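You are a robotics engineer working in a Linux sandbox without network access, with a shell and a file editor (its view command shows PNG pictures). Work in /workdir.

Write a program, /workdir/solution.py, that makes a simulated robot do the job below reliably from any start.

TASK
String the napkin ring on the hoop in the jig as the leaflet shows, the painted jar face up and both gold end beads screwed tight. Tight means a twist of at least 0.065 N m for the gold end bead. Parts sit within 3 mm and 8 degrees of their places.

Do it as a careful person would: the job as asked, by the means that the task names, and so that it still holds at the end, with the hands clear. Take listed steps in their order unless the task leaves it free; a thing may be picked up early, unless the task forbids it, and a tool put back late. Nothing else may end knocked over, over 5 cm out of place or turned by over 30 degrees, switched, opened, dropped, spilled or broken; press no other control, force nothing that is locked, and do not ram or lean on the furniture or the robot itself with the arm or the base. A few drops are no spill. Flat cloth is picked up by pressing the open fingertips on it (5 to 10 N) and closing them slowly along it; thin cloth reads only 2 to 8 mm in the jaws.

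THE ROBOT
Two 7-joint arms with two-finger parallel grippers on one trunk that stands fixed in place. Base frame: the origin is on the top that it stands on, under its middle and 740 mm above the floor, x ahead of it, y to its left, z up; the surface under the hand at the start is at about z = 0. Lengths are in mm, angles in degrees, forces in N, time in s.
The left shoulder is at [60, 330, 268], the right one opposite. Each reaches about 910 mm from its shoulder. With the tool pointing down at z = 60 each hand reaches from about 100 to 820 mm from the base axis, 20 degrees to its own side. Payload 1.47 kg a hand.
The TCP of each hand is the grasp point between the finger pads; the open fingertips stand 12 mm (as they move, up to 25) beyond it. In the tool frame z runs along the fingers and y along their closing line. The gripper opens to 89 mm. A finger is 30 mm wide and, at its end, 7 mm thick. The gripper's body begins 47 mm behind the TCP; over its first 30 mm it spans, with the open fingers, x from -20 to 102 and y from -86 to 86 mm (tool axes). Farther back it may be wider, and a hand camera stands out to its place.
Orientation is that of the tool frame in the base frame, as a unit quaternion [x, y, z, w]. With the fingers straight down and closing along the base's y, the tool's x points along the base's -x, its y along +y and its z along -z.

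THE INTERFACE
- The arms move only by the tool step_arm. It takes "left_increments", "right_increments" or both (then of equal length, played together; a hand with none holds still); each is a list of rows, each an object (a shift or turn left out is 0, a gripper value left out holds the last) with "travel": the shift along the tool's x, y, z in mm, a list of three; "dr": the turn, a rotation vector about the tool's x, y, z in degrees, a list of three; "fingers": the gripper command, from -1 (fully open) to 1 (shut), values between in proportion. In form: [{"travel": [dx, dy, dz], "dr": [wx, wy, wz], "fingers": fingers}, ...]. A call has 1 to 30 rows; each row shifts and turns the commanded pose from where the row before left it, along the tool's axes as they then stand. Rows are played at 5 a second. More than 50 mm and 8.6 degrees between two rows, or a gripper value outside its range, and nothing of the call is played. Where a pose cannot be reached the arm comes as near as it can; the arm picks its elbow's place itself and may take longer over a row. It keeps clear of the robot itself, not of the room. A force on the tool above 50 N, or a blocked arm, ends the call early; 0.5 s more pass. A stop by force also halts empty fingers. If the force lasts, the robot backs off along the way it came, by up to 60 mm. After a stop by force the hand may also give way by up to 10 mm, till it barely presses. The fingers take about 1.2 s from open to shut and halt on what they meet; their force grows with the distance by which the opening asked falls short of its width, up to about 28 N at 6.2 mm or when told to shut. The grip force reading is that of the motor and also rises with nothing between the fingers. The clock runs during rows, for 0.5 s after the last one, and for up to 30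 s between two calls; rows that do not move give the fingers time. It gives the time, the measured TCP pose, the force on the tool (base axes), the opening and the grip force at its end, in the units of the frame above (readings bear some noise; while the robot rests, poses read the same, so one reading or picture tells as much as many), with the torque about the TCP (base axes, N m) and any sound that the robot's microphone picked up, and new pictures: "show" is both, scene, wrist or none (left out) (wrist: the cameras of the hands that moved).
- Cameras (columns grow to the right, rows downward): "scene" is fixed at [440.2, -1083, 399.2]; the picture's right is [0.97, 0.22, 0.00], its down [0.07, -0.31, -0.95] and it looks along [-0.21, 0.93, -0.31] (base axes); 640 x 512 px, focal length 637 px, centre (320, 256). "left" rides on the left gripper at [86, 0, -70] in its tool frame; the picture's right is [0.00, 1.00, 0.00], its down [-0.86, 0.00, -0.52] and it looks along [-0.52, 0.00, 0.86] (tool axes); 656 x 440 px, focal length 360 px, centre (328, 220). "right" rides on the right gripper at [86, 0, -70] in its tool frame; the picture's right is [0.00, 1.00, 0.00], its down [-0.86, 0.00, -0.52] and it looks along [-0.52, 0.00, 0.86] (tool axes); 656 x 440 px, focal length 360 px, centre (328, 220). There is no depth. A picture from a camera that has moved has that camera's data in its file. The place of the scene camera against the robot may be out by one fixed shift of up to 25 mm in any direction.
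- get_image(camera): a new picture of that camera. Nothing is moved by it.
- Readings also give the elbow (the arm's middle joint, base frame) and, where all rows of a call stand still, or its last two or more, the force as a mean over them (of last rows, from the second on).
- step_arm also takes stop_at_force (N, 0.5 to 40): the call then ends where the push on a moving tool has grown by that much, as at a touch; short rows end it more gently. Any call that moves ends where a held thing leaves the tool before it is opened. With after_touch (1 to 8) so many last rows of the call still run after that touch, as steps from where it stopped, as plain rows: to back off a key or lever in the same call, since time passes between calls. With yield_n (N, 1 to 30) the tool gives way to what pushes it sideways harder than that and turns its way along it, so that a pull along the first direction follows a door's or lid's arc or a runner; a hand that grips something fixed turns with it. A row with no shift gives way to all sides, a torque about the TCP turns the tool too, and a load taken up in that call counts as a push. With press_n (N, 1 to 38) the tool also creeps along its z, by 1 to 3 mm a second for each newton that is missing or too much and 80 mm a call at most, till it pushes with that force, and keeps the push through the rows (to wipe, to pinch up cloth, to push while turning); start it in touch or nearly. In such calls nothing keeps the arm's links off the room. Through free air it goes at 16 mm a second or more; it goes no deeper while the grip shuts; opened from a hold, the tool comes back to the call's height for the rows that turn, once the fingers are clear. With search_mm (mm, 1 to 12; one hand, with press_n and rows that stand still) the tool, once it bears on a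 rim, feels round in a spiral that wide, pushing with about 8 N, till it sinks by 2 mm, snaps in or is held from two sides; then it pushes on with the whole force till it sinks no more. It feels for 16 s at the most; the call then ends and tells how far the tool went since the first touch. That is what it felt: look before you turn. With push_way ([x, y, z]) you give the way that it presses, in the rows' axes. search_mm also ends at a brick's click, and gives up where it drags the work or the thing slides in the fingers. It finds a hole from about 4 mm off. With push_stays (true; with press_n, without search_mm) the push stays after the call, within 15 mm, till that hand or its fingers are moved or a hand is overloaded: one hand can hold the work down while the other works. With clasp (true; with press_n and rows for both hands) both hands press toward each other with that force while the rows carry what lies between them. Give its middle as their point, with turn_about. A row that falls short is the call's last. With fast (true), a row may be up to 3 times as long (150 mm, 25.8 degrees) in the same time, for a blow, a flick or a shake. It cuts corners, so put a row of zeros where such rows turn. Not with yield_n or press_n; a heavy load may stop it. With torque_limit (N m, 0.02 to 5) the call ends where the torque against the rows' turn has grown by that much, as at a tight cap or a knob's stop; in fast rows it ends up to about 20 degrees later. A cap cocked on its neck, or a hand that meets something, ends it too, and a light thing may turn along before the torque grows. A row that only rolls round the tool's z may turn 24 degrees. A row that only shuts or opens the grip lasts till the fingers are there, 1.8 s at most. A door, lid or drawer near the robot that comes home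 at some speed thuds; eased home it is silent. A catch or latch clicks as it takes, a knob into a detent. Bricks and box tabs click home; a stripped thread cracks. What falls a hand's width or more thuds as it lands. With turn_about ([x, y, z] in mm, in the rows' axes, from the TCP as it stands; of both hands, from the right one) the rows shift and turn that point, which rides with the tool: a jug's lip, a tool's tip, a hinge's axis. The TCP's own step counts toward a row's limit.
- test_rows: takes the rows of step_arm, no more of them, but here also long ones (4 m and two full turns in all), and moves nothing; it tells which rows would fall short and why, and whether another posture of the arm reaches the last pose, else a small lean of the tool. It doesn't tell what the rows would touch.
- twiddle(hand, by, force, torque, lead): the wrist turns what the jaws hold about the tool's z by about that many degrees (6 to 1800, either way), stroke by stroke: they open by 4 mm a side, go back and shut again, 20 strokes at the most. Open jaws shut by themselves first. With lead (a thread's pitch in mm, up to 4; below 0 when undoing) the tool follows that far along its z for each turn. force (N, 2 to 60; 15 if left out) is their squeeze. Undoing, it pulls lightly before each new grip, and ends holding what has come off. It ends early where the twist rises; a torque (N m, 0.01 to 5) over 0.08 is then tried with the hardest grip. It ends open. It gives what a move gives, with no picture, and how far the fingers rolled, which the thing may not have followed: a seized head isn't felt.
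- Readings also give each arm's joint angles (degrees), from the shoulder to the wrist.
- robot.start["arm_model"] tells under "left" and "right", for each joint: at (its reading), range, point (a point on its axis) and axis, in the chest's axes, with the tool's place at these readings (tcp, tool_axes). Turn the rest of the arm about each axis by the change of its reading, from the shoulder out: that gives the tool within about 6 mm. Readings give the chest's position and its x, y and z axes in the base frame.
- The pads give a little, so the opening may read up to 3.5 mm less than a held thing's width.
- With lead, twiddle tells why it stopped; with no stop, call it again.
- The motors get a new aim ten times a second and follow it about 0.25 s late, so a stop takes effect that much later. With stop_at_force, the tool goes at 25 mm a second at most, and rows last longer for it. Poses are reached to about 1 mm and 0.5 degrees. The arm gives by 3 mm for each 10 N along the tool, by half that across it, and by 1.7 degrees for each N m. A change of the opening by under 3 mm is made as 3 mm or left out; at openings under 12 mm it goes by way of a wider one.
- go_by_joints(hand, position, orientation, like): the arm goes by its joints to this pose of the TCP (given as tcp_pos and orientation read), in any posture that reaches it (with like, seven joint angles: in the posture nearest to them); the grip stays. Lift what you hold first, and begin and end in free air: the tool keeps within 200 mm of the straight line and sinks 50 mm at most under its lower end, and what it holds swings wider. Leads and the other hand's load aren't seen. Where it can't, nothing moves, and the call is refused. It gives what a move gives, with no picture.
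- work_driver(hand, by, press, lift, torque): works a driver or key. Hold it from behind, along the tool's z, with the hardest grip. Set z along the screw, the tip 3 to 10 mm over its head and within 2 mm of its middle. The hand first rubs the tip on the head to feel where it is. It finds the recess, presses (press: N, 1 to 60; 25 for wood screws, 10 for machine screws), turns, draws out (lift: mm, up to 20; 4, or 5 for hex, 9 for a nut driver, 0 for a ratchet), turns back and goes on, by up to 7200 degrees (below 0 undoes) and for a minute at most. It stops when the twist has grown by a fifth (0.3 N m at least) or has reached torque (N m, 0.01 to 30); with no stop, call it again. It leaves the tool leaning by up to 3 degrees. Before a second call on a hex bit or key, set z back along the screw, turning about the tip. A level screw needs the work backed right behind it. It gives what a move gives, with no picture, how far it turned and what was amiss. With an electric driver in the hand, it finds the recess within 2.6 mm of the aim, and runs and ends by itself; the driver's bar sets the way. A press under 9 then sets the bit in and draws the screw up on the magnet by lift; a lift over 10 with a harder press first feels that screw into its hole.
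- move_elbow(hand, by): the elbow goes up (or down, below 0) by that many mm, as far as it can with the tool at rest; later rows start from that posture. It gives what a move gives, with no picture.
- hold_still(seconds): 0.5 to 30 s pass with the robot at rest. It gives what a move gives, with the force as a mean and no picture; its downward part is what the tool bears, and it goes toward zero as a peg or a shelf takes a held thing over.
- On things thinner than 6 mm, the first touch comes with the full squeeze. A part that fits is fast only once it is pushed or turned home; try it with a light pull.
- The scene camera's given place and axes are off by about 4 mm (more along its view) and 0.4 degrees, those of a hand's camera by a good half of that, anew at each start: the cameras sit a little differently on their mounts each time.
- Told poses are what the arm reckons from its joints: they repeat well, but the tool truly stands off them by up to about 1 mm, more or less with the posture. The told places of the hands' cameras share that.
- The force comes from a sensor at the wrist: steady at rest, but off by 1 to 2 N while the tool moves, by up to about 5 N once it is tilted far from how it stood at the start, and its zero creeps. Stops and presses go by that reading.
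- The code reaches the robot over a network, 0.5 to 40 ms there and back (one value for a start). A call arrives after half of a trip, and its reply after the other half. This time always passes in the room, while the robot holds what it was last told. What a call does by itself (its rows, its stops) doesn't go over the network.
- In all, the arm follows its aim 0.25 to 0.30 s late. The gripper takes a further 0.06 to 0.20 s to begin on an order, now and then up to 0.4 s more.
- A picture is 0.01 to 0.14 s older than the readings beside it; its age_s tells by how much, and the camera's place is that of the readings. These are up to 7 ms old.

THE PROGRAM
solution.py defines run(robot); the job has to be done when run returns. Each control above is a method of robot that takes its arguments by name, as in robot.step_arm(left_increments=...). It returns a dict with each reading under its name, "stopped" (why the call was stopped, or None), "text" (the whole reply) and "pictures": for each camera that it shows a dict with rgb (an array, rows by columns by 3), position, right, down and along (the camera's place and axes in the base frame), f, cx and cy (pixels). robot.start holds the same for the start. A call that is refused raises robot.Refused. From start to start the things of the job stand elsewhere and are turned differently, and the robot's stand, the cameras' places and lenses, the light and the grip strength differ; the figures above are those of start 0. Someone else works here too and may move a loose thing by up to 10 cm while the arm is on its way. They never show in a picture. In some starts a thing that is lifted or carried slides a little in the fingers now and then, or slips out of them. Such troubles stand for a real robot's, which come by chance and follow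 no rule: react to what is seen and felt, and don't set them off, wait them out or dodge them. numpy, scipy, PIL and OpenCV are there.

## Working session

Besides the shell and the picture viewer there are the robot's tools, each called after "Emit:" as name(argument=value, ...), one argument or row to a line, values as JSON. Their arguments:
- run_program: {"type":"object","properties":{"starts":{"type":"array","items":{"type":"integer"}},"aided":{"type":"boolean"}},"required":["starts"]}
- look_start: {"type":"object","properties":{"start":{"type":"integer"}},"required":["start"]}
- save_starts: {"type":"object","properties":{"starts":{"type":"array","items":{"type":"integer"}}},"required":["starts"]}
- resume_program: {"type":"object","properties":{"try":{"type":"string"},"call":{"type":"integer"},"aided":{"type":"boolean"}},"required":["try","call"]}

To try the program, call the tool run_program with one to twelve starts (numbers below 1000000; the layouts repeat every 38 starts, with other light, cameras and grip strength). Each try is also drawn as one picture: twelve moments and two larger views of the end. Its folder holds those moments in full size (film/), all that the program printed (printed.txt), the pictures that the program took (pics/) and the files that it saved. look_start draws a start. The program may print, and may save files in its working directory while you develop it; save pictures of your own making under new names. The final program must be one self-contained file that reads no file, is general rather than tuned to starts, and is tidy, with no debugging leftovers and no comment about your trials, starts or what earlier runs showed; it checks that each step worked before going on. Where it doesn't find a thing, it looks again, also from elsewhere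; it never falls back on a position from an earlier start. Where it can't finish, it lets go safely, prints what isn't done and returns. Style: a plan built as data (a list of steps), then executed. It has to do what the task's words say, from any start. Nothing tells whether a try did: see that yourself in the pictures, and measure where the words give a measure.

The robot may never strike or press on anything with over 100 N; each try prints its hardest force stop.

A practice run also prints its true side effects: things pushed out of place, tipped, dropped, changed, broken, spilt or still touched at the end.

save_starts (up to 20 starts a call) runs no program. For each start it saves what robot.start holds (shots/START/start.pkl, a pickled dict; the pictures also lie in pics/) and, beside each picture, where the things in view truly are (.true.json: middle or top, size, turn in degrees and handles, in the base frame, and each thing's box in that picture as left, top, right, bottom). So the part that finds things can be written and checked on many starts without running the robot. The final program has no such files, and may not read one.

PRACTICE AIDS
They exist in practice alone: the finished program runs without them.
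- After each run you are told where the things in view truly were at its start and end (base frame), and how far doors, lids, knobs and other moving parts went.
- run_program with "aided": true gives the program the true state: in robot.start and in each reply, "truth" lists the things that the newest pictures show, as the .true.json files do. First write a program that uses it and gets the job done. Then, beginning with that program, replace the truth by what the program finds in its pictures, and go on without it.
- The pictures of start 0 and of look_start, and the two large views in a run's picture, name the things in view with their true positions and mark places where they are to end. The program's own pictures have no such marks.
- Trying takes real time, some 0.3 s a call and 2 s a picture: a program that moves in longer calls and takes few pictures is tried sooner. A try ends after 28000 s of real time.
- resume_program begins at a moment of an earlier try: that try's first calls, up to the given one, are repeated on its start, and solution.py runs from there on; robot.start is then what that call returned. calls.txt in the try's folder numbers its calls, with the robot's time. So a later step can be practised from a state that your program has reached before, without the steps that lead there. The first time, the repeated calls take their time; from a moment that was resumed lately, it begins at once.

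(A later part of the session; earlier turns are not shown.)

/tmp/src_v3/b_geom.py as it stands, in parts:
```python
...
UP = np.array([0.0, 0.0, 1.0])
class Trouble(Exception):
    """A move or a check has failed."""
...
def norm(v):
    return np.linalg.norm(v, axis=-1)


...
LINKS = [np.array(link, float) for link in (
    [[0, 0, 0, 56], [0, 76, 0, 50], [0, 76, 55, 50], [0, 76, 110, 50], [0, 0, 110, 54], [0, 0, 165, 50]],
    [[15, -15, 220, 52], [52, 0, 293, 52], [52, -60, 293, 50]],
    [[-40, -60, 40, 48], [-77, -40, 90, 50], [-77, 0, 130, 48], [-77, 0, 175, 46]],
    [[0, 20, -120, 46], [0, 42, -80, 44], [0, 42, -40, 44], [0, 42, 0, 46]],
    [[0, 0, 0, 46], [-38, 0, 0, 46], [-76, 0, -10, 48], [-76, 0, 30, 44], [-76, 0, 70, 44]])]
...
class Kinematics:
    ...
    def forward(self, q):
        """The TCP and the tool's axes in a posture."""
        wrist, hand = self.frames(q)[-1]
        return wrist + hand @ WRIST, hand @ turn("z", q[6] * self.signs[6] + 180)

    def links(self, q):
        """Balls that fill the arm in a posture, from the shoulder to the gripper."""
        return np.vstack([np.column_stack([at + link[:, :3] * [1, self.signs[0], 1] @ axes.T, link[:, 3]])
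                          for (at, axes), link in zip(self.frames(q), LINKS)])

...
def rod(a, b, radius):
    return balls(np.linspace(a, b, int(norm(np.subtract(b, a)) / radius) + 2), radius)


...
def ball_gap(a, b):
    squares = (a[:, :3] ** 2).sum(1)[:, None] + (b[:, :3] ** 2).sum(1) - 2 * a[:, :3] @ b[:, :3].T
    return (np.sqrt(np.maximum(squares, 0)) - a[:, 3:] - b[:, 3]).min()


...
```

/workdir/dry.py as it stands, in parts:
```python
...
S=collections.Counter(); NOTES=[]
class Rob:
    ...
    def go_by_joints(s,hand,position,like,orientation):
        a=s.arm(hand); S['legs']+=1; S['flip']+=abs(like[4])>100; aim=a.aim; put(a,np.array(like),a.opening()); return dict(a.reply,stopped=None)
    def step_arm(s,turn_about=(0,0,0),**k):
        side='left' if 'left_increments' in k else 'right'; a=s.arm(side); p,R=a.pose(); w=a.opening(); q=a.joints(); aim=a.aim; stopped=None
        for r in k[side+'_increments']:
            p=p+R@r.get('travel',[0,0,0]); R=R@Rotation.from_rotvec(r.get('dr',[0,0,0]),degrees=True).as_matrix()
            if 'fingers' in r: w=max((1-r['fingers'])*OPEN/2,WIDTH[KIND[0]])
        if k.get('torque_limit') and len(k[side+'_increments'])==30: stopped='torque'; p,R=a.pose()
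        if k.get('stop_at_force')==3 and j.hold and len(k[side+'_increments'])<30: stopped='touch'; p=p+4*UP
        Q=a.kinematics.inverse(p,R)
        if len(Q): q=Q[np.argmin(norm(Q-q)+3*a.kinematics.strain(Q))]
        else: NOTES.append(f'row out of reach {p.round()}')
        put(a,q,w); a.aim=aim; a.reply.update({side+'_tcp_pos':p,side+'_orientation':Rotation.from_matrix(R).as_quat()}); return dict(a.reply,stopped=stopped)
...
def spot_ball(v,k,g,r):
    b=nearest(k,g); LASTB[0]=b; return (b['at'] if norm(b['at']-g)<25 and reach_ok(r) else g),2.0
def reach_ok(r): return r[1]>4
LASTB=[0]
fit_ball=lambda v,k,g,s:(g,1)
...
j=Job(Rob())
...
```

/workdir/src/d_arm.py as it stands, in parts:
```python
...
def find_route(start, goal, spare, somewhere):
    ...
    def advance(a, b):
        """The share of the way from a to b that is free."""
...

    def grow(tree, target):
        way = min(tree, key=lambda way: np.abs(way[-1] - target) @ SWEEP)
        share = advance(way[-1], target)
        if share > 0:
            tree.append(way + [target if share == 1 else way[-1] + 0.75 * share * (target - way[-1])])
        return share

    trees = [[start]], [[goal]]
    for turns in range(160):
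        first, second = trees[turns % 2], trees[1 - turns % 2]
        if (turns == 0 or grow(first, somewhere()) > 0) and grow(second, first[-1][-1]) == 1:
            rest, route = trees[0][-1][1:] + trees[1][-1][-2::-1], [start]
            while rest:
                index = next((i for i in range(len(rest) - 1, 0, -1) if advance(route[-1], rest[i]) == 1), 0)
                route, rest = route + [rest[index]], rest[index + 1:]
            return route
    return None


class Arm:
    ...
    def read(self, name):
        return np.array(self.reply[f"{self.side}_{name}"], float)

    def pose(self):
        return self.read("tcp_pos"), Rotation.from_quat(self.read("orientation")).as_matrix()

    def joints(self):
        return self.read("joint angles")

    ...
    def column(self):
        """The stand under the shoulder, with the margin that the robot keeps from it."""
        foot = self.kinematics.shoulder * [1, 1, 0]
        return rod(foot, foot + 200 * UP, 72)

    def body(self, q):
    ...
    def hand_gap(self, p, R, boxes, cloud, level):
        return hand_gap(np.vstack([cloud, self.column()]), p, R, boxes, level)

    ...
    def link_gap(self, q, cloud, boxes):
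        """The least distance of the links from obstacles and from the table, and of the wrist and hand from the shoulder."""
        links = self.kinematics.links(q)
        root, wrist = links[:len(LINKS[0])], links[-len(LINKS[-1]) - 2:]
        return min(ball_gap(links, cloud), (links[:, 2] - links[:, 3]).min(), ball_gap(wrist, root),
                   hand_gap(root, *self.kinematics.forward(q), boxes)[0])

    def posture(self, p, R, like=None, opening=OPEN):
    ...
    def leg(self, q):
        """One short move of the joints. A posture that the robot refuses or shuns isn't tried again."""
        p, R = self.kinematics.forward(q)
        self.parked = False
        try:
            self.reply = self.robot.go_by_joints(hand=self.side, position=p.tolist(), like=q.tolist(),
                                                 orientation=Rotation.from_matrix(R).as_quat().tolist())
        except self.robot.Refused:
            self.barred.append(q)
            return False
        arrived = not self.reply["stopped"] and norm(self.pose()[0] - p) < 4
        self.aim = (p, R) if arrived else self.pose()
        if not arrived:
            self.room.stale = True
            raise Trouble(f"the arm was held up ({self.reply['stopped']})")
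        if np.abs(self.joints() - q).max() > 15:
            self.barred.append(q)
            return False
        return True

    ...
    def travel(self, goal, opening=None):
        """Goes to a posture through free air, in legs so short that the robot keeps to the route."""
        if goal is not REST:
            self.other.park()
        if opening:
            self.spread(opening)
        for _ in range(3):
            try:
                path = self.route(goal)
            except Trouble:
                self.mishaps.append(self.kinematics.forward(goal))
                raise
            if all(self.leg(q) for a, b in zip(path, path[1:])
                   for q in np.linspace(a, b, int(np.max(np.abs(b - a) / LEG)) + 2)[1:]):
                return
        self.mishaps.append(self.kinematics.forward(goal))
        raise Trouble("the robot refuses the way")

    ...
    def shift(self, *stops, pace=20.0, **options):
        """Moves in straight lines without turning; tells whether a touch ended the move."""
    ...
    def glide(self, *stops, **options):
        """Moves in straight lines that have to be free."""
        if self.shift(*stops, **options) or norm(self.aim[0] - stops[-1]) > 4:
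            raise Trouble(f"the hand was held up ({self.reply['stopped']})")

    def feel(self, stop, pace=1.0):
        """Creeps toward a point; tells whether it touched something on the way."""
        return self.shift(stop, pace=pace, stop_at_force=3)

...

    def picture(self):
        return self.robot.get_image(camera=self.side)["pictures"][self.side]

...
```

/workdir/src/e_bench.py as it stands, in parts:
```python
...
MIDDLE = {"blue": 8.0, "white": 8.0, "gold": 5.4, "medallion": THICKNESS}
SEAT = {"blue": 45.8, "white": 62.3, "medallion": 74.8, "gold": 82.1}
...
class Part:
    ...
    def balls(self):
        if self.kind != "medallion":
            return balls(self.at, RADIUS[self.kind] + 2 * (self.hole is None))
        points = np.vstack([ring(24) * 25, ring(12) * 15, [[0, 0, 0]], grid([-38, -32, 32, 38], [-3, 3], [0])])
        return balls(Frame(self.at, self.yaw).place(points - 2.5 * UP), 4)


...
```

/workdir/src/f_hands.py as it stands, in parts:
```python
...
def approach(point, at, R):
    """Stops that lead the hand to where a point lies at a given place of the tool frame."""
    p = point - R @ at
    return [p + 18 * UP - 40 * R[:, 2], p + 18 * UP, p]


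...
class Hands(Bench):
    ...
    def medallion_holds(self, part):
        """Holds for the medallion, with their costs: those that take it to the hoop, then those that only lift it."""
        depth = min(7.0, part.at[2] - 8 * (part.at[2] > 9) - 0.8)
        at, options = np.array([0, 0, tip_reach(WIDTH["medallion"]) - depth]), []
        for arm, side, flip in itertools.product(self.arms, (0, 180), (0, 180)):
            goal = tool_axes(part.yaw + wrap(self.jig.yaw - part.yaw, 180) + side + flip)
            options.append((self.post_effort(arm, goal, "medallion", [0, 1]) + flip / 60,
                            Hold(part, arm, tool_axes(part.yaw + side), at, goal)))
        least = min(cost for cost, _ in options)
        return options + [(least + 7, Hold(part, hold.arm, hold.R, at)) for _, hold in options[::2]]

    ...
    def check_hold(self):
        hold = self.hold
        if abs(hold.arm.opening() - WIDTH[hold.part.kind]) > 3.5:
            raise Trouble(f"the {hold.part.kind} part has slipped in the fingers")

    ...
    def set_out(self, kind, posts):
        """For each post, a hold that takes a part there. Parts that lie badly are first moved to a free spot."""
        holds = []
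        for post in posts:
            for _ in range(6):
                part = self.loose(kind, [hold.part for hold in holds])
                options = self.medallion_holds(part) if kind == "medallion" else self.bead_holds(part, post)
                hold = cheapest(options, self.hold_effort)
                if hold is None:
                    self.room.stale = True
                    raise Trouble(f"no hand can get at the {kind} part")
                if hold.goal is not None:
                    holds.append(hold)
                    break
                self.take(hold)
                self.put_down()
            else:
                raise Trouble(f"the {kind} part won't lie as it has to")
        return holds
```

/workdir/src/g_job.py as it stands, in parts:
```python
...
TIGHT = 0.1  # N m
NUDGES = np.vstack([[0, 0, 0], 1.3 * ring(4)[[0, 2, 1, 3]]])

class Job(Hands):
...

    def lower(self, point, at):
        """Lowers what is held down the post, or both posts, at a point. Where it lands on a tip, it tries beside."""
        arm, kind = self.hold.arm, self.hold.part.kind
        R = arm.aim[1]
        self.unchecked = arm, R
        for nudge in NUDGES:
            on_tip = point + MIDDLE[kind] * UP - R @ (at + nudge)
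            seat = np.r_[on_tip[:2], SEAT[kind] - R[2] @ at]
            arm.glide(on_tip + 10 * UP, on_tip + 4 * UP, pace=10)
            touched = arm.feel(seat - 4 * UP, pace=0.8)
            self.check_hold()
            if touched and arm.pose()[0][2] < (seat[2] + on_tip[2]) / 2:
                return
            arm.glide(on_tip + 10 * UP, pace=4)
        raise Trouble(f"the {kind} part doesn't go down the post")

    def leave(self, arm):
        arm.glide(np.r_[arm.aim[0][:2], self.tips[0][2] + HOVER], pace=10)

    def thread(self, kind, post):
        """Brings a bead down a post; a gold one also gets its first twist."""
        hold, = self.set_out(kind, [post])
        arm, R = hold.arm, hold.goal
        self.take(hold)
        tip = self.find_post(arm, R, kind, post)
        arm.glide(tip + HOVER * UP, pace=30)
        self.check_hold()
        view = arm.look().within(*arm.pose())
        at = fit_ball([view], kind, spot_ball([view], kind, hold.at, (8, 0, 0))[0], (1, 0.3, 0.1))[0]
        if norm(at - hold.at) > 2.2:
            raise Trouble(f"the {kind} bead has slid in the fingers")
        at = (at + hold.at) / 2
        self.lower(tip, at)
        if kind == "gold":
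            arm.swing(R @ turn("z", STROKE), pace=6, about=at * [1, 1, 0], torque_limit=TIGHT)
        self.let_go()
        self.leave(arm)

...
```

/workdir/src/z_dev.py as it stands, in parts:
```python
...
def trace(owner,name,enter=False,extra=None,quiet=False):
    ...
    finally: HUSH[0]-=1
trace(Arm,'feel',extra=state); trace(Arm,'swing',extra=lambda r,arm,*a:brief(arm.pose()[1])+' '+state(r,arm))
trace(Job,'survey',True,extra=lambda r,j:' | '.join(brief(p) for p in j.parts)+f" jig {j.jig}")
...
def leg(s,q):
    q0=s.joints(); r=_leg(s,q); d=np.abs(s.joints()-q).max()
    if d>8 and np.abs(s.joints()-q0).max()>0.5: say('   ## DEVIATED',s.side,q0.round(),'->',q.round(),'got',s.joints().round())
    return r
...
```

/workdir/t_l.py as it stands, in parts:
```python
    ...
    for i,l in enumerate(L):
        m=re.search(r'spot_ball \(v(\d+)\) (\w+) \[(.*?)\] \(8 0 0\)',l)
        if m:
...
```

```bash
cd /workdir && python - <<'EOF'
def sub(path,a,b):
    s=open(path).read(); assert s.count(a)==1,(path,a,s.count(a)); open(path,'w').write(s.replace(a,b))
d='src/d_arm.py'
sub(d,'''        return rod(foot, foot + 200 * UP, 72)
''','''        return np.vstack([balls(foot + [[16, 0, 52], [16, 0, 72]], 70), rod(foot + 120 * UP, foot + 200 * UP, 72),
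                          balls(foot + 10 * UP, 66)])
''')
sub(d,'''        root, wrist = links[:len(LINKS[0])], links[-len(LINKS[-1]) - 2:]
        return min(ball_gap(links, cloud), (links[:, 2] - links[:, 3]).min(), ball_gap(wrist, root),
                   hand_gap(root, *self.kinematics.forward(q), boxes)[0])
''','''        root, *_, fork, wrist = np.split(links, np.cumsum([len(link) for link in LINKS[:-1]]))
        return min(ball_gap(links, cloud), (links[:, 2] - links[:, 3]).min(), ball_gap(fork[2:], root),
                   ball_gap(wrist, root) - 40, hand_gap(root, *self.kinematics.forward(q), boxes)[0])
''')
sub(d,'''        if np.abs(self.joints() - q).max() > 15:
''','''        if norm(self.kinematics.links(self.joints()) - self.kinematics.links(q)).max() > 45:
''')
sub(d,'''        for _ in range(3):
            try:
                path''','''        for _ in range(6):
            try:
                path''')
sub(d,'''    trees = [[start]], [[goal]]
''','''    def tauten(route):
        """Leaves out the corners that aren't needed, and draws the others toward the straight line."""
        for share in (0.5, 0.5, 0.25, 0.25):
            taut = route[:1]
            for corner, after in zip(route[1:], route[2:]):
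                if advance(taut[-1], after) < 1:
                    drawn = corner + share * ((taut[-1] + after) / 2 - corner)
                    taut.append(drawn if advance(taut[-1], drawn) == 1 and advance(drawn, after) == 1 else corner)
            route = taut + route[-1:]
        return route

    trees = [[start]], [[goal]]
''')
sub(d,'''            rest, route = trees[0][-1][1:] + trees[1][-1][-2::-1], [start]
            while rest:
                index = next((i for i in range(len(rest) - 1, 0, -1) if advance(route[-1], rest[i]) == 1), 0)
                route, rest = route + [rest[index]], rest[index + 1:]
            return route
''','''            return tauten(trees[0][-1] + trees[1][-1][-2::-1])
''')
sub(d,'''    def picture(self):''','''    def weight(self):
        """The downward pull on the hand at rest, from the sensor's own zero."""
        self.reply = self.robot.hold_still(seconds=0.6)
        return -self.read("wrist_force")[2]

    def picture(self):''')
f='src/f_hands.py'
sub(f,'''    """Stops that lead the hand to where a point lies at a given place of the tool frame."""
    p = point - R @ at
    return [p + 18 * UP - 40 * R[:, 2], p + 18 * UP, p]
''','''    """Stops that lead the hand to where a point lies at a given place of the tool frame. The last stretch
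    runs along the fingers, but straight down at a peg or where the fingers lie flat."""
    p = point - R @ at
    above = p + 18 * (UP if point[2] > 19 or R[2, 2] > -0.85 else -R[:, 2])
    return [above - 40 * R[:, 2], above, p]
''')
sub(f,'''depth = min(7.0,''','''depth = min(10.0,''')
g='src/g_job.py'
s=open(g).read()
a=s.index('    def lower(self'); b=s.index('    def leave(self')
s=s[:a]+'''    def lower(self, point, at):
        """Lowers what is held down the post, or both posts, at a point. Where it stops high, a light pull tells
        whether it has caught on all the same, for then the hoop's weight shows; if not, it is tried beside."""
        arm, kind = self.hold.arm, self.hold.part.kind
        R = arm.aim[1]
        self.unchecked = arm, R
        for nudge in NUDGES:
            on_tip = point + MIDDLE[kind] * UP - R @ (at + nudge)
            seat = np.r_[on_tip[:2], SEAT[kind] - R[2] @ at]
            arm.glide(on_tip + 10 * UP, on_tip + 5 * UP, pace=10)
            alone = arm.weight()
            touched = arm.feel(seat - 6 * UP, pace=0.8)
            self.check_hold()
            if touched and arm.pose()[0][2] < (seat[2] + on_tip[2]) / 2:
                return
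            arm.glide(arm.aim[0] + 4 * UP, pace=2)
            if arm.weight() > alone + 0.35:
                arm.shift(seat - 6 * UP, pace=0.8, stop_at_force=5)
                return
            arm.glide(on_tip + 10 * UP, pace=4)
        raise Trouble(f"the {kind} part doesn't go down the post")

'''+s[b:]
open(g,'w').write(s)
sub(g,'''        at = fit_ball([view], kind, spot_ball([view], kind, hold.at, (8, 0, 0))[0], (1, 0.3, 0.1))[0]
        if norm(at - hold.at) > 2.2:
            raise Trouble(f"the {kind} bead has slid in the fingers")
        at = (at + hold.at) / 2
''','''        at = fit_ball([view], kind, spot_ball([view], kind, hold.at, (0, 0, 9))[0], (0.2, 0.2, 1))[0]
        if norm(at - hold.at) > SLIDE[kind]:
            raise Trouble(f"the {kind} bead has slid too far in the fingers")
''')
sub(g,'''NUDGES = ''','''SLIDE = {"blue": 6.0, "white": 6.0, "gold": 3.3}  # how far a bead may slide along the fingers and still be threaded
NUDGES = ''')
z='src/z_dev.py'
sub(z,"if d>8 and np.abs(s.joints()-q0).max()>0.5:","if not r and np.abs(s.joints()-q0).max()>0.5:")
sub(z,"trace(Arm,'feel',extra=state);","trace(Arm,'feel',extra=state); trace(Arm,'weight');")
sub('dry.py',"    def step_arm(s,","    def hold_still(s,seconds): return dict(j.hold.arm.reply)\n    def step_arm(s,")
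sub('dry.py',"a=s.arm(hand); S['legs']+=1;","a=s.arm(hand); S['legs']+=1; S['carry']+=bool(j.hold); S['high']=max(S['high'],round(position[2])*bool(j.hold));")
sub('dry.py',"def reach_ok(r): return r[1]>4","def reach_ok(r): return r[1]>4")
sub('dry.py',"p=p+4*UP","p=p+6*UP")
sub('t_l.py',r"\(8 0 0\)",r"\((?:8 0 0|0 0 9)\)")
EOF
sed -n '/def tauten/,/return None/p' src/d_arm.py; (for n in 30 11 25; do timeout 400 python dry.py $n; done) & (for n in 3 4 18; do timeout 400 python dry.py $n; done); wait
```

```text
    def tauten(route):
        """Leaves out the corners that aren't needed, and draws the others toward the straight line."""
        for share in (0.5, 0.5, 0.25, 0.25):
            taut = route[:1]
            for corner, after in zip(route[1:], route[2:]):
                if advance(taut[-1], after) < 1:
                    drawn = corner + share * ((taut[-1] + after) / 2 - corner)
                    taut.append(drawn if advance(taut[-1], drawn) == 1 and advance(drawn, after) == 1 else corner)
            route = taut + route[-1:]
        return route

    trees = [[start]], [[goal]]
    for turns in range(160):
        first, second = trees[turns % 2], trees[1 - turns % 2]
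        if (turns == 0 or grow(first, somewhere()) > 0) and grow(second, first[-1][-1]) == 1:
            return tauten(trees[0][-1] + trees[1][-1][-2::-1])
    return None
30 ok 57s via0=42 route_s=41 legs=226 carry=35 high=456 pics=94 via1=25 takes=9 worst=13 via2=5 post left=2 via3=1 post right=20   
3 ok 62s via0=43 route_s=44 legs=227 carry=32 high=445 flip=1 pics=103 via1=35 via3=2 via2=2 takes=10 worst=3 post left=1   
4 ok 66s via0=42 route_s=51 legs=227 carry=22 high=291 pics=97 via2=5 via1=26 takes=8 worst=2 via3=2 post right=35 post left=8   
11 ok 124s via0=41 route_s=96 legs=382 carry=70 high=633 pics=117 via1=40 takes=15 worst=7 via2=18 via3=5 post left=6 noway=1 {'there is no clear way for the arm': 1}  
18 ok 64s via0=40 route_s=49 legs=293 carry=33 high=449 pics=103 via1=37 via3=2 takes=10 worst=25 via2=7 post left=9 post right=11   
25 ok 89s via0=46 route_s=69 legs=365 carry=62 high=407 pics=115 via1=38 takes=12 worst=3 via2=15 via3=2 post left=6   
```

```bash
cd /workdir; ls; wc -l src/*.py; cat mk.sh
```

```text
crop.py
dry.py
dv.py
grip.py
kin0.py
ld.py
ld2.py
lg.py
lib0.py
mast.py
mk.sh
mont.py
pics
runs
shots
sm.sh
solution.py
src
start0
t_a.py
t_b.py
t_ball.py
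t_c.py
t_cal.py
t_cal2.py
t_col.py
t_cov.py
t_d.py
t_dim.py
t_e.py
t_f.py
t_find.py
t_g.py
t_h.py
t_hole.py
t_i.py
t_j.py
t_k.py
t_l.py
t_leaf.py
t_m.py
t_med.py
t_moves.py
t_n.py
t_o.py
t_old.py
t_old2.py
t_ortho.py
t_p.py
t_plan.py
t_q.py
t_stat.py
tab.py
v
    16 src/a_head.py
   244 src/b_geom.py
   159 src/c1_view.py
   172 src/c2_find.py
   132 src/c3_close.py
     3 src/c_stub.py
   291 src/d_arm.py
   235 src/e_bench.py
   240 src/f_hands.py
   246 src/g_job.py
    64 src/k_test.py
    15 src/x1.py
    19 src/x2.py
    11 src/x3.py
    24 src/x4.py
     9 src/x5.py
    17 src/x6.py
    10 src/x7.py
    17 src/x8.py
    22 src/x9.py
    60 src/x_lib.py
   106 src/z_dev.py
    21 src/z_survey.py
  2133 total
#!/bin/bash
cd /workdir/src; cat a_head.py b_geom.py c1_view.py c2_find.py c3_close.py d_arm.py e_bench.py f_hands.py g_job.py "$@" > ../solution.py
```

```bash
cd /workdir; cat src/a_head.py src/b_geom.py src/g_job.py
```

```text
"""Strings the napkin ring on the hoop in its jig: on each post a blue bead, a white bead,
then the jar medallion over both, then a gold end bead screwed tight on each.

Lengths are in mm, angles in degrees, forces in N, all in the robot's base frame.
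"""
import copy
import functools
import itertools
from contextlib import contextmanager, suppress
from dataclasses import dataclass

import cv2
import numpy as np
from scipy import ndimage
from scipy.spatial.transform import Rotation


# ---------------------------------------------------------------- geometry

UP = np.array([0.0, 0.0, 1.0])


class Trouble(Exception):
    """A move or a check has failed."""


def turn(axis, degrees):
    """Rotation matrix, or a stack of them, about the x, y or z axis."""
    a = np.radians(np.asarray(degrees, float))
    i, j = {"x": (1, 2), "y": (2, 0), "z": (0, 1)}[axis]
    R = np.tile(np.eye(3), a.shape + (1, 1))
    R[..., i, i] = R[..., j, j] = np.cos(a)
    R[..., j, i] = np.sin(a)
    R[..., i, j] = -np.sin(a)
    return R


def tool_axes(yaw, lean=0.0):
    """Fingers down, the camera looking toward yaw; a positive lean lifts the camera."""
    return turn("z", yaw) @ turn("y", lean) @ np.diag([-1.0, 1.0, -1.0])


def norm(v):
    return np.linalg.norm(v, axis=-1)


def unit(v):
    return v / np.maximum(norm(v), 1e-9)[..., None]


def wrap(degrees, period=360.0):
    return (degrees + period / 2) % period - period / 2


def heading(v):
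    return np.degrees(np.arctan2(v[1], v[0]))


def angle(a, b):
    return np.degrees(np.arccos(np.clip(np.sum(unit(a) * unit(b), -1), -1, 1)))


def grid(*axes):
    """All points of a grid, one a row."""
    return np.stack(np.meshgrid(*axes, indexing="ij"), -1).reshape(-1, len(axes)).astype(float)


def ring(count):
    """Unit vectors round the z axis."""
    return turn("z", np.arange(count) * 360.0 / count)[:, :, 0]


def all_ways(count):
    """Unit vectors spread evenly over the sphere."""
    z = 1 - (2 * np.arange(count) + 1) / count
    return turn("z", np.arange(count) * 137.508)[:, :, 0] * np.sqrt(1 - z * z)[:, None] + np.outer(z, UP)


@dataclass
class Frame:
    """Where a thing stands: a point of it and its turn about the vertical."""
    at: np.ndarray
    yaw: float

    def place(self, local):
        return self.at + np.asarray(local, float) @ turn("z", self.yaw).T

    def local(self, points):
        return (np.asarray(points, float) - self.at) @ turn("z", self.yaw)


# ---------------------------------------------------------------- the arm's build

UPPER_ARM = np.array([52.5, 0.0, 293.0])
FOREARM = np.array([-77.5, 0.0, 342.5])
WRIST = np.array([-76.0, 0.0, 246.7])
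# Balls (x, y, z, radius) that fill each link, in the frame that Kinematics.frames gives for it.
LINKS = [np.array(link, float) for link in (
    [[0, 0, 0, 56], [0, 76, 0, 50], [0, 76, 55, 50], [0, 76, 110, 50], [0, 0, 110, 54], [0, 0, 165, 50]],
    [[15, -15, 220, 52], [52, 0, 293, 52], [52, -60, 293, 50]],
    [[-40, -60, 40, 48], [-77, -40, 90, 50], [-77, 0, 130, 48], [-77, 0, 175, 46]],
    [[0, 20, -120, 46], [0, 42, -80, 44], [0, 42, -40, 44], [0, 42, 0, 46]],
    [[0, 0, 0, 46], [-38, 0, 0, 46], [-76, 0, -10, 48], [-76, 0, 30, 44], [-76, 0, 70, 44]])]
OPEN = 88.8


def tip_reach(opening):
    """How far the fingertips stand beyond the TCP."""
    return float(np.interp(opening, [0, 13, 22, 31, 44, 55, 67, 78, OPEN],
                           [24.3, 25.3, 25.4, 24.9, 23.6, 21.9, 19.5, 16.4, 12.4]))


def hand_boxes(opening):
    """The gripper with its camera as boxes (low corner, high corner) in the tool frame."""
    pad, tip = opening / 2, tip_reach(opening)
    boxes = [((-16, -pad - 46, -70), (16, pad + 46, tip - 56)),
             ((-24, -53, -100), (24, 53, -45)),
             ((-38, -54, -160), (38, 54, -80)),
             ((-55, -20, -130), (-20, 20, -82)),
             ((20, -16, -125), (104, 16, -50))]
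    for thick, top, end in ((7, tip - 12, tip), (13.5, tip - 38, tip - 12), (30, tip - 58, tip - 38)):
        boxes += [((-15, pad, top), (15, pad + thick, end)), ((-15, -pad - thick, top), (15, -pad, end))]
    return np.array(boxes, float)


class Kinematics:
    """Forward and inverse kinematics of one arm."""

    def __init__(self, start, side):
        model = start["arm_model"][side]
        self.shoulder = np.add(model["point"][0], start["chest position"])
        sign = np.sign(model["axis"][0][2])
        self.signs = np.array([sign, 1, sign, 1, sign, 1, sign])
        self.range = np.array(model["range"], float)

    def frames(self, q):
        """Origin and axes of each link, from the shoulder to the wrist, for joint angles q (one set or many)."""
        q = np.asarray(q, float) * self.signs
        root = turn("z", q[..., 0]) @ turn("y", q[..., 1])
        upper = root @ turn("z", q[..., 2])
        fore = upper @ turn("y", q[..., 3])
        fork = fore @ turn("z", q[..., 4])
        elbow = self.shoulder + upper @ UPPER_ARM
        wrist = elbow + fore @ FOREARM
        return [(self.shoulder, root), (self.shoulder, upper), (elbow, fore), (wrist, fork),
                (wrist, fork @ turn("y", q[..., 5]))]

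    def forward(self, q):
        """The TCP and the tool's axes in a posture."""
        wrist, hand = self.frames(q)[-1]
        return wrist + hand @ WRIST, hand @ turn("z", q[6] * self.signs[6] + 180)

    def links(self, q):
        """Balls that fill the arm in a posture, from the shoulder to the gripper."""
        return np.vstack([np.column_stack([at + link[:, :3] * [1, self.signs[0], 1] @ axes.T, link[:, 3]])
                          for (at, axes), link in zip(self.frames(q), LINKS)])

    def inverse(self, p, R):
        """Postures that reach a pose, found in closed form for each of many last joint angles."""
        q7 = np.arange(-165.0, 166.0, 3.0)
        hand = R @ turn("z", -q7 - 180)
        span = p - hand @ WRIST - self.shoulder
        bend = (norm(span) ** 2 - norm(UPPER_ARM) ** 2 - norm(FOREARM) ** 2) / (2 * norm(UPPER_ARM) * norm(FOREARM))
        q7, hand, span, bend = (a[np.abs(bend) < 0.97] for a in (q7, hand, span, bend))
        q4 = np.degrees(np.arccos(bend)) + angle(UPPER_ARM, FOREARM)
        knee = turn("y", q4)
        line, side = unit(UPPER_ARM + knee @ FOREARM), np.broadcast_to([0.0, 1.0, 0.0], span.shape)
        rest = np.stack([line, np.cross(side, line), side], 1)
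        fore = np.einsum("nij,nj->ni", rest, knee[:, :, 2])
        # The elbow swings round the shoulder-wrist line till the forearm is square to the wrist's hinge.
        line, hinge = unit(span), hand[:, :, 1]
        along = np.sum(line * hinge, 1)
        across = hinge - along[:, None] * line
        swing = -fore[:, 0] * along / (fore[:, 1] * np.maximum(norm(across), 1e-9))
        found = []
        for way in (1, -1):
            aside = way * np.sqrt(np.clip(1 - swing ** 2, 0, 1))
            out = swing[:, None] * unit(across) + aside[:, None] * np.cross(line, unit(across))
            upper = np.stack([line, out, np.cross(line, out)], -1) @ rest
            W = np.swapaxes(upper @ knee, 1, 2) @ hand
            q = np.degrees([np.arctan2(upper[:, 1, 2], upper[:, 0, 2]), np.arccos(np.clip(upper[:, 2, 2], -1, 1)),
                            np.arctan2(upper[:, 2, 1], -upper[:, 2, 0]), np.radians(q4),
                            np.arctan2(-W[:, 0, 1], W[:, 1, 1]), np.arctan2(-W[:, 2, 0], W[:, 2, 2]),
                            np.radians(q7)]).T[np.abs(swing) <= 1]
            found += [q, wrap(q * [1, -1, 1, 1, 1, 1, 1] + [180, 0, 180, 0, 0, 0, 0])]
        q = np.vstack(found) * self.signs
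        return q[self.slack(q).min(1) > 4]

    def slack(self, q):
        return np.minimum(q - self.range[:, 0], self.range[:, 1] - q)

    def strain(self, q):
        """How awkward postures are: elbow low, links twisted, wrist flipped, joints near their ends."""
        _, _, (elbow, _), (wrist, _), _ = self.frames(q)
        line = unit(wrist - self.shoulder)
        out = elbow - self.shoulder
        out = unit(out - np.sum(out * line, -1)[..., None] * line)
        swing = angle(out, UP - line[..., 2:] * line)
        tight = np.clip(1 - self.slack(q) / [25, 25, 25, 18, 25, 25, 45], 0, 1)
        flipped = np.clip((np.abs(q[..., 4]) - 80) / 40, 0, 1)
        return (swing / 30) ** 2 + (q[..., 2] / 90) ** 2 + (q[..., 4] / 90) ** 2 + 4 * flipped + 3 * (tight ** 2).sum(-1)


# ---------------------------------------------------------------- what is in the way

def balls(points, radius):
    points = np.reshape(points, (-1, 3))
    return np.column_stack([points, np.full(len(points), float(radius))])


def block(low, high, radius):
    """Balls that line the inside of a box."""
    low, high = np.add(low, radius), np.subtract(high, radius)
    points = grid(*[np.linspace(a, b, int(np.ceil((b - a) / (1.2 * radius))) + 1) for a, b in zip(low, high)])
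    return points[(np.isclose(points, low) | np.isclose(points, high)).any(1)]


def rod(a, b, radius):
    return balls(np.linspace(a, b, int(norm(np.subtract(b, a)) / radius) + 2), radius)


def trunk():
    """The camera mast between the arms, with its foot and bracket."""
    foot = np.vstack([ring(36) * 44 + z * UP for z in (6, 15, 25, 35)] + [ring(18) * 30 + z * UP for z in (50, 70)])
    return np.vstack([balls(foot, 9), balls(block((-110, -27, 82), (82, 27, 98), 8), 13),
                      rod((0, 0, 98), (-150, 0, 700), 26)])


class Room:
    """Obstacles as balls (x, y, z, radius), by name; a level that the hand keeps over; whether things may have moved."""

    def __init__(self):
        self.things = {"trunk": trunk()}
        self.level, self.stale = 0.0, True

    def cloud(self, without=()):
        return np.vstack([points for name, points in self.things.items() if name not in without])


def hand_gap(cloud, p, R, boxes, level=0.0):
    """Least distances of the hand at a pose from the obstacles and from the level below."""
    middle, half = boxes.mean(1), (boxes[:, 1] - boxes[:, 0]) / 2
    height = (p[2] + middle @ R[2] - half @ np.abs(R[2])).min() - level
    local = (cloud[:, :3] - p) @ R
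    near = (np.abs(local - [30, 0, -65]) < np.add([120, 135, 135], cloud[:, 3:])).all(1)
    outside = np.maximum(np.abs(local[near, None] - middle) - half, 0)
    gaps = np.sqrt(np.einsum("ijk,ijk->ij", outside, outside).min(1, initial=1e6)) - cloud[near, 3]
    return gaps.min(initial=40.0), height


def ball_gap(a, b):
    squares = (a[:, :3] ** 2).sum(1)[:, None] + (b[:, :3] ** 2).sum(1) - 2 * a[:, :3] @ b[:, :3].T
    return (np.sqrt(np.maximum(squares, 0)) - a[:, 3:] - b[:, 3]).min()


def in_sight(cloud, eye, point, margin):
    """Whether the line of sight to a point passes all obstacles by a margin, but for its last stretch."""
    way, length = unit(eye - point), norm(eye - point)
    along = np.clip((cloud[:, :3] - point) @ way, 14, length)
    return (norm(cloud[:, :3] - point - along[:, None] * way) - cloud[:, 3]).min() > margin


# ---------------------------------------------------------------- the job

TIGHT = 0.1  # N m
SLIDE = {"blue": 6.0, "white": 6.0, "gold": 3.3}  # how far a bead may slide along the fingers and still be threaded
NUDGES = np.vstack([[0, 0, 0], 1.3 * ring(4)[[0, 2, 1, 3]]])


class Job(Hands):
    """The steps of the job, and their checks."""

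    def __init__(self, robot):
        super().__init__(robot)
        self.unchecked = None  # the arm and the tool axes of a try at the hoop whose outcome hasn't been seen yet

    def views_of_post(self, arm, R, kind, post):
        first, second = self.post_stops(arm, R, kind, post)
        opening = None if self.hold else AJAR[kind]
        if norm(arm.aim[0] - first) > 150 or angle(arm.aim[1][:, 0], R[:, 0]) > 1 or arm.aim[0][2] < first[2] - 1:
            arm.go(first, R, opening)
        elif opening:
            arm.fingers(opening)
        views = []
        for stop in (first, second):
            arm.glide(stop, pace=30)
            views.append(arm.look())
        return views

    def fit_top(self, views, spread):
        """The place of the medallion on the hoop as six numbers, and the share of its outline that shows."""
        guess = np.r_[self.tips.mean(0)[:2], SEAT["medallion"], 0, 0, heading(self.tips[1] - self.tips[0])]
        return fit_medallion(views, guess, spread, grid([-2, 2], [-2, 2], [0], [0], [0], [0]))

    def find_post(self, arm, R, kind, post):
        """Measures where a post's tip stands, with the hand that is to bring a part to it."""
        views = self.views_of_post(arm, R, kind, post)
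        if kind == "gold":
            # The tip hardly shows in its eyelet, which has play round it: the eyelet counts half.
            x, share = self.fit_top(views, (2, 2, 0.1, 1, 0.3, 1))
            if share < 0.4:
                raise Trouble("the medallion doesn't show in its place")
            at, axes = placed(x)
            self.tips[post, :2] = (self.tips[post] + at + axes @ EYELETS[post])[:2] / 2
        else:
            tip, score = spot_post(views, self.tips[post], 72 if kind == "medallion" else 64)
            if score < 0.2:
                raise Trouble("the post doesn't show")
            self.tips[post] = tip
        return self.tips[post].copy()

    def lower(self, point, at):
        """Lowers what is held down the post, or both posts, at a point. Where it stops high, a light pull tells
        whether it has caught on all the same, for then the hoop's weight shows; if not, it is tried beside."""
        arm, kind = self.hold.arm, self.hold.part.kind
        R = arm.aim[1]
        self.unchecked = arm, R
        for nudge in NUDGES:
            on_tip = point + MIDDLE[kind] * UP - R @ (at + nudge)
            seat = np.r_[on_tip[:2], SEAT[kind] - R[2] @ at]
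            arm.glide(on_tip + 10 * UP, on_tip + 5 * UP, pace=10)
            alone = arm.weight()
            touched = arm.feel(seat - 6 * UP, pace=0.8)
            self.check_hold()
            if touched and arm.pose()[0][2] < (seat[2] + on_tip[2]) / 2:
                return
            arm.glide(arm.aim[0] + 4 * UP, pace=2)
            if arm.weight() > alone + 0.35:
                arm.shift(seat - 6 * UP, pace=0.8, stop_at_force=5)
                return
            arm.glide(on_tip + 10 * UP, pace=4)
        raise Trouble(f"the {kind} part doesn't go down the post")

    def leave(self, arm):
        arm.glide(np.r_[arm.aim[0][:2], self.tips[0][2] + HOVER], pace=10)

    def thread(self, kind, post):
        """Brings a bead down a post; a gold one also gets its first twist."""
        hold, = self.set_out(kind, [post])
        arm, R = hold.arm, hold.goal
        self.take(hold)
        tip = self.find_post(arm, R, kind, post)
        arm.glide(tip + HOVER * UP, pace=30)
        self.check_hold()
        view = arm.look().within(*arm.pose())
        at = fit_ball([view], kind, spot_ball([view], kind, hold.at, (0, 0, 9))[0], (0.2, 0.2, 1))[0]
        if norm(at - hold.at) > SLIDE[kind]:
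            raise Trouble(f"the {kind} bead has slid too far in the fingers")
        self.lower(tip, at)
        if kind == "gold":
            arm.swing(R @ turn("z", STROKE), pace=6, about=at * [1, 1, 0], torque_limit=TIGHT)
        self.let_go()
        self.leave(arm)

    def threaded(self, kind, post):
        """Whether a bead shows in its seat."""
        seat = np.r_[self.tips[post][:2], SEAT[kind]]
        at, clarity = spot_ball(self.views_of_post(*self.unchecked, kind, post), kind, seat, (4, 4, 6))
        return clarity > 0.85 and norm(at - seat) < 4.5

    def mount(self):
        """Brings the medallion down both posts, turned no more than it has to be."""
        hold, = self.set_out("medallion", [0])
        arm, R = hold.arm, hold.goal
        self.take(hold)
        tips = np.array([self.find_post(arm, R, "medallion", post) for post in (0, 1)])
        if abs(norm(tips[1] - tips[0]) - 70) > 1.5:
            raise Trouble("the posts don't show at their distance")
        arm.glide(tips.mean(0) + HOVER * UP, pace=30)
        self.check_hold()
        p, R = arm.pose()
        changes = grid([-3, 0, 3], [0], [-3, 0], [0], [-8, 0, 8], [0])
        changes[:, :3] = changes[:, :1] * R[:, 0] + changes[:, 2:3] * UP
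        x, share = fit_medallion([arm.look()], np.r_[p + R @ hold.at, 0, 0, heading(R[:, 0])], (3, 3, 3, 1, 6, 4), changes)
        if share < 0.5 or abs(x[4]) > 12:
            raise Trouble("the medallion has slid in the fingers")
        at, axes = placed(x * [1, 1, 1, 0, 1, 1])
        arm.swing(turn("z", x[5] + wrap(heading(tips[1] - tips[0]) - x[5], 180)) @ axes.T @ R)
        self.lower(tips.mean(0), (at - p) @ R)
        self.room.things["hoop"] = self.hoop(True)
        self.let_go()
        self.leave(arm)

    def on_hoop(self):
        """Whether the medallion shows in its seat, face up."""
        views = [[], *self.views_round(self.jig.at + SEAT["medallion"] * UP, "hoop", 2, lowest=0.6)][-1]
        if not views:
            raise Trouble("the hoop can't be looked at")
        x, share = self.fit_top(views, (2, 2, 2, 4, 2, 2))
        seated = bool(share > 0.56 and abs(x[2] - SEAT["medallion"]) < 3.5 and norm(x[3:5]) < 8)
        self.mounted |= seated
        return seated

    @contextmanager
    def at_cap(self, post):
        """Lowers open fingers round the place of a post's gold bead, and afterwards opens and lifts them."""
        arm, R = min(self.post_axes("gold", post).items(), key=lambda choice: choice[0].parked)
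        views = self.views_of_post(arm, R, "gold", post)
        seat = np.r_[self.tips[post][:2], SEAT["gold"]]
        at = fit_ball(views, "gold", spot_ball(views, "gold", seat, (2, 2, 1))[0], (1, 1, 0.3))[0]
        down = np.r_[(at + seat)[:2] / 2, SEAT["medallion"] + TIP_GAP + tip_reach(WIDTH["gold"])]
        arm.glide(down + 35 * UP, down + 15 * UP)
        try:
            if arm.feel(down):
                if arm.aim[0][2] > down[2] + 2:
                    raise Trouble("the fingers touched the hoop")
                arm.glide(arm.aim[0] + 1.5 * UP)
            yield arm
        finally:
            arm.fingers(AJAR["gold"])
            self.leave(arm)

    def capped(self, kind, post):
        """Whether the fingers feel a gold bead on a post."""
        with self.at_cap(post) as arm:
            arm.fingers(WIDTH[kind] - 6)
            return abs(arm.opening() - WIDTH[kind]) < 2.5

    def tighten(self, post):
        """Screws a gold bead down stroke by stroke, till the twist stops two strokes running."""
        with self.at_cap(post) as arm:
            R, was_stopped = arm.aim[1], False
            for _ in range(16):
                arm.fingers(0)
                if abs(arm.opening() - WIDTH["gold"]) > 2.5:
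                    raise Trouble("the fingers didn't close on the gold bead")
                stopped = arm.swing(R @ turn("z", STROKE), pace=4, torque_limit=TIGHT)
                if stopped and was_stopped and angle(arm.aim[1][:, 0], R[:, 0]) < 25:
                    return
                was_stopped = stopped
                arm.fingers(AJAR["gold"])
                arm.swing(R, pace=20)
        raise Trouble("the gold bead doesn't get tight")

    def stand_back(self):
        """Sees that the ring still stands in the jig, and takes both hands to their rests."""
        if not self.on_hoop():
            raise Trouble("the ring doesn't show in the jig")
        self.park()

    def park(self):
        for arm in self.arms:
            with suppress(Trouble):
                arm.park()

    def give_up(self):
        """Sets down what is still held, right where the hand is, and draws the hands back."""
        if self.hold:
            arm = self.hold.arm
            high = arm.aim[0]
            arm.feel(high * [1, 1, 0], pace=1.5)
            self.let_go()
            arm.shift(high)
        self.park()


@dataclass
class Step:
    """What to do, and how to see that it is done; without a check, an action that ends well has checked itself."""
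    text: str
    action: callable
    check: callable = None
    arguments: tuple = ()


PLAN = [Step("raise the hands", Job.get_ready),
        Step("find the parts", Job.survey),
        Step("set the gold end beads out clear of the hoop", Job.set_out, None, ("gold", [0, 1])),
        Step("thread a blue bead on the first post", Job.thread, Job.threaded, ("blue", 0)),
        Step("thread a blue bead on the second post", Job.thread, Job.threaded, ("blue", 1)),
        Step("thread a white bead on the first post", Job.thread, Job.threaded, ("white", 0)),
        Step("thread a white bead on the second post", Job.thread, Job.threaded, ("white", 1)),
        Step("lay the medallion over both posts", Job.mount, Job.on_hoop),
        Step("set a gold end bead on the first post", Job.thread, Job.capped, ("gold", 0)),
        Step("screw the first gold end bead tight", Job.tighten, None, (0,)),
        Step("set a gold end bead on the second post", Job.thread, Job.capped, ("gold", 1)),
        Step("screw the second gold end bead tight", Job.tighten, None, (1,)),
        Step("look the ring over and draw the hands clear", Job.stand_back)]
TRIES = 12


def carry_out(job, step):
    """Tries a step till it is seen to be done; tells whether it is."""
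    for _ in range(TRIES):
        try:
            job.recover()
            if job.unchecked:
                done, job.unchecked = step.check(job, *step.arguments), None
                if done:
                    return True
            step.action(job, *step.arguments)
            if step.check is None:
                return True
        except Trouble as trouble:
            print(f"{step.text}: {trouble}")
    return False


def run(robot):
    job = Job(robot)
    left = list(itertools.dropwhile(lambda step: carry_out(job, step), PLAN))
    if left:
        job.give_up()
        print("Not done: " + "; ".join(step.text for step in left) + ".")
    else:
        print("The napkin ring is strung and both end beads are tight.")
```

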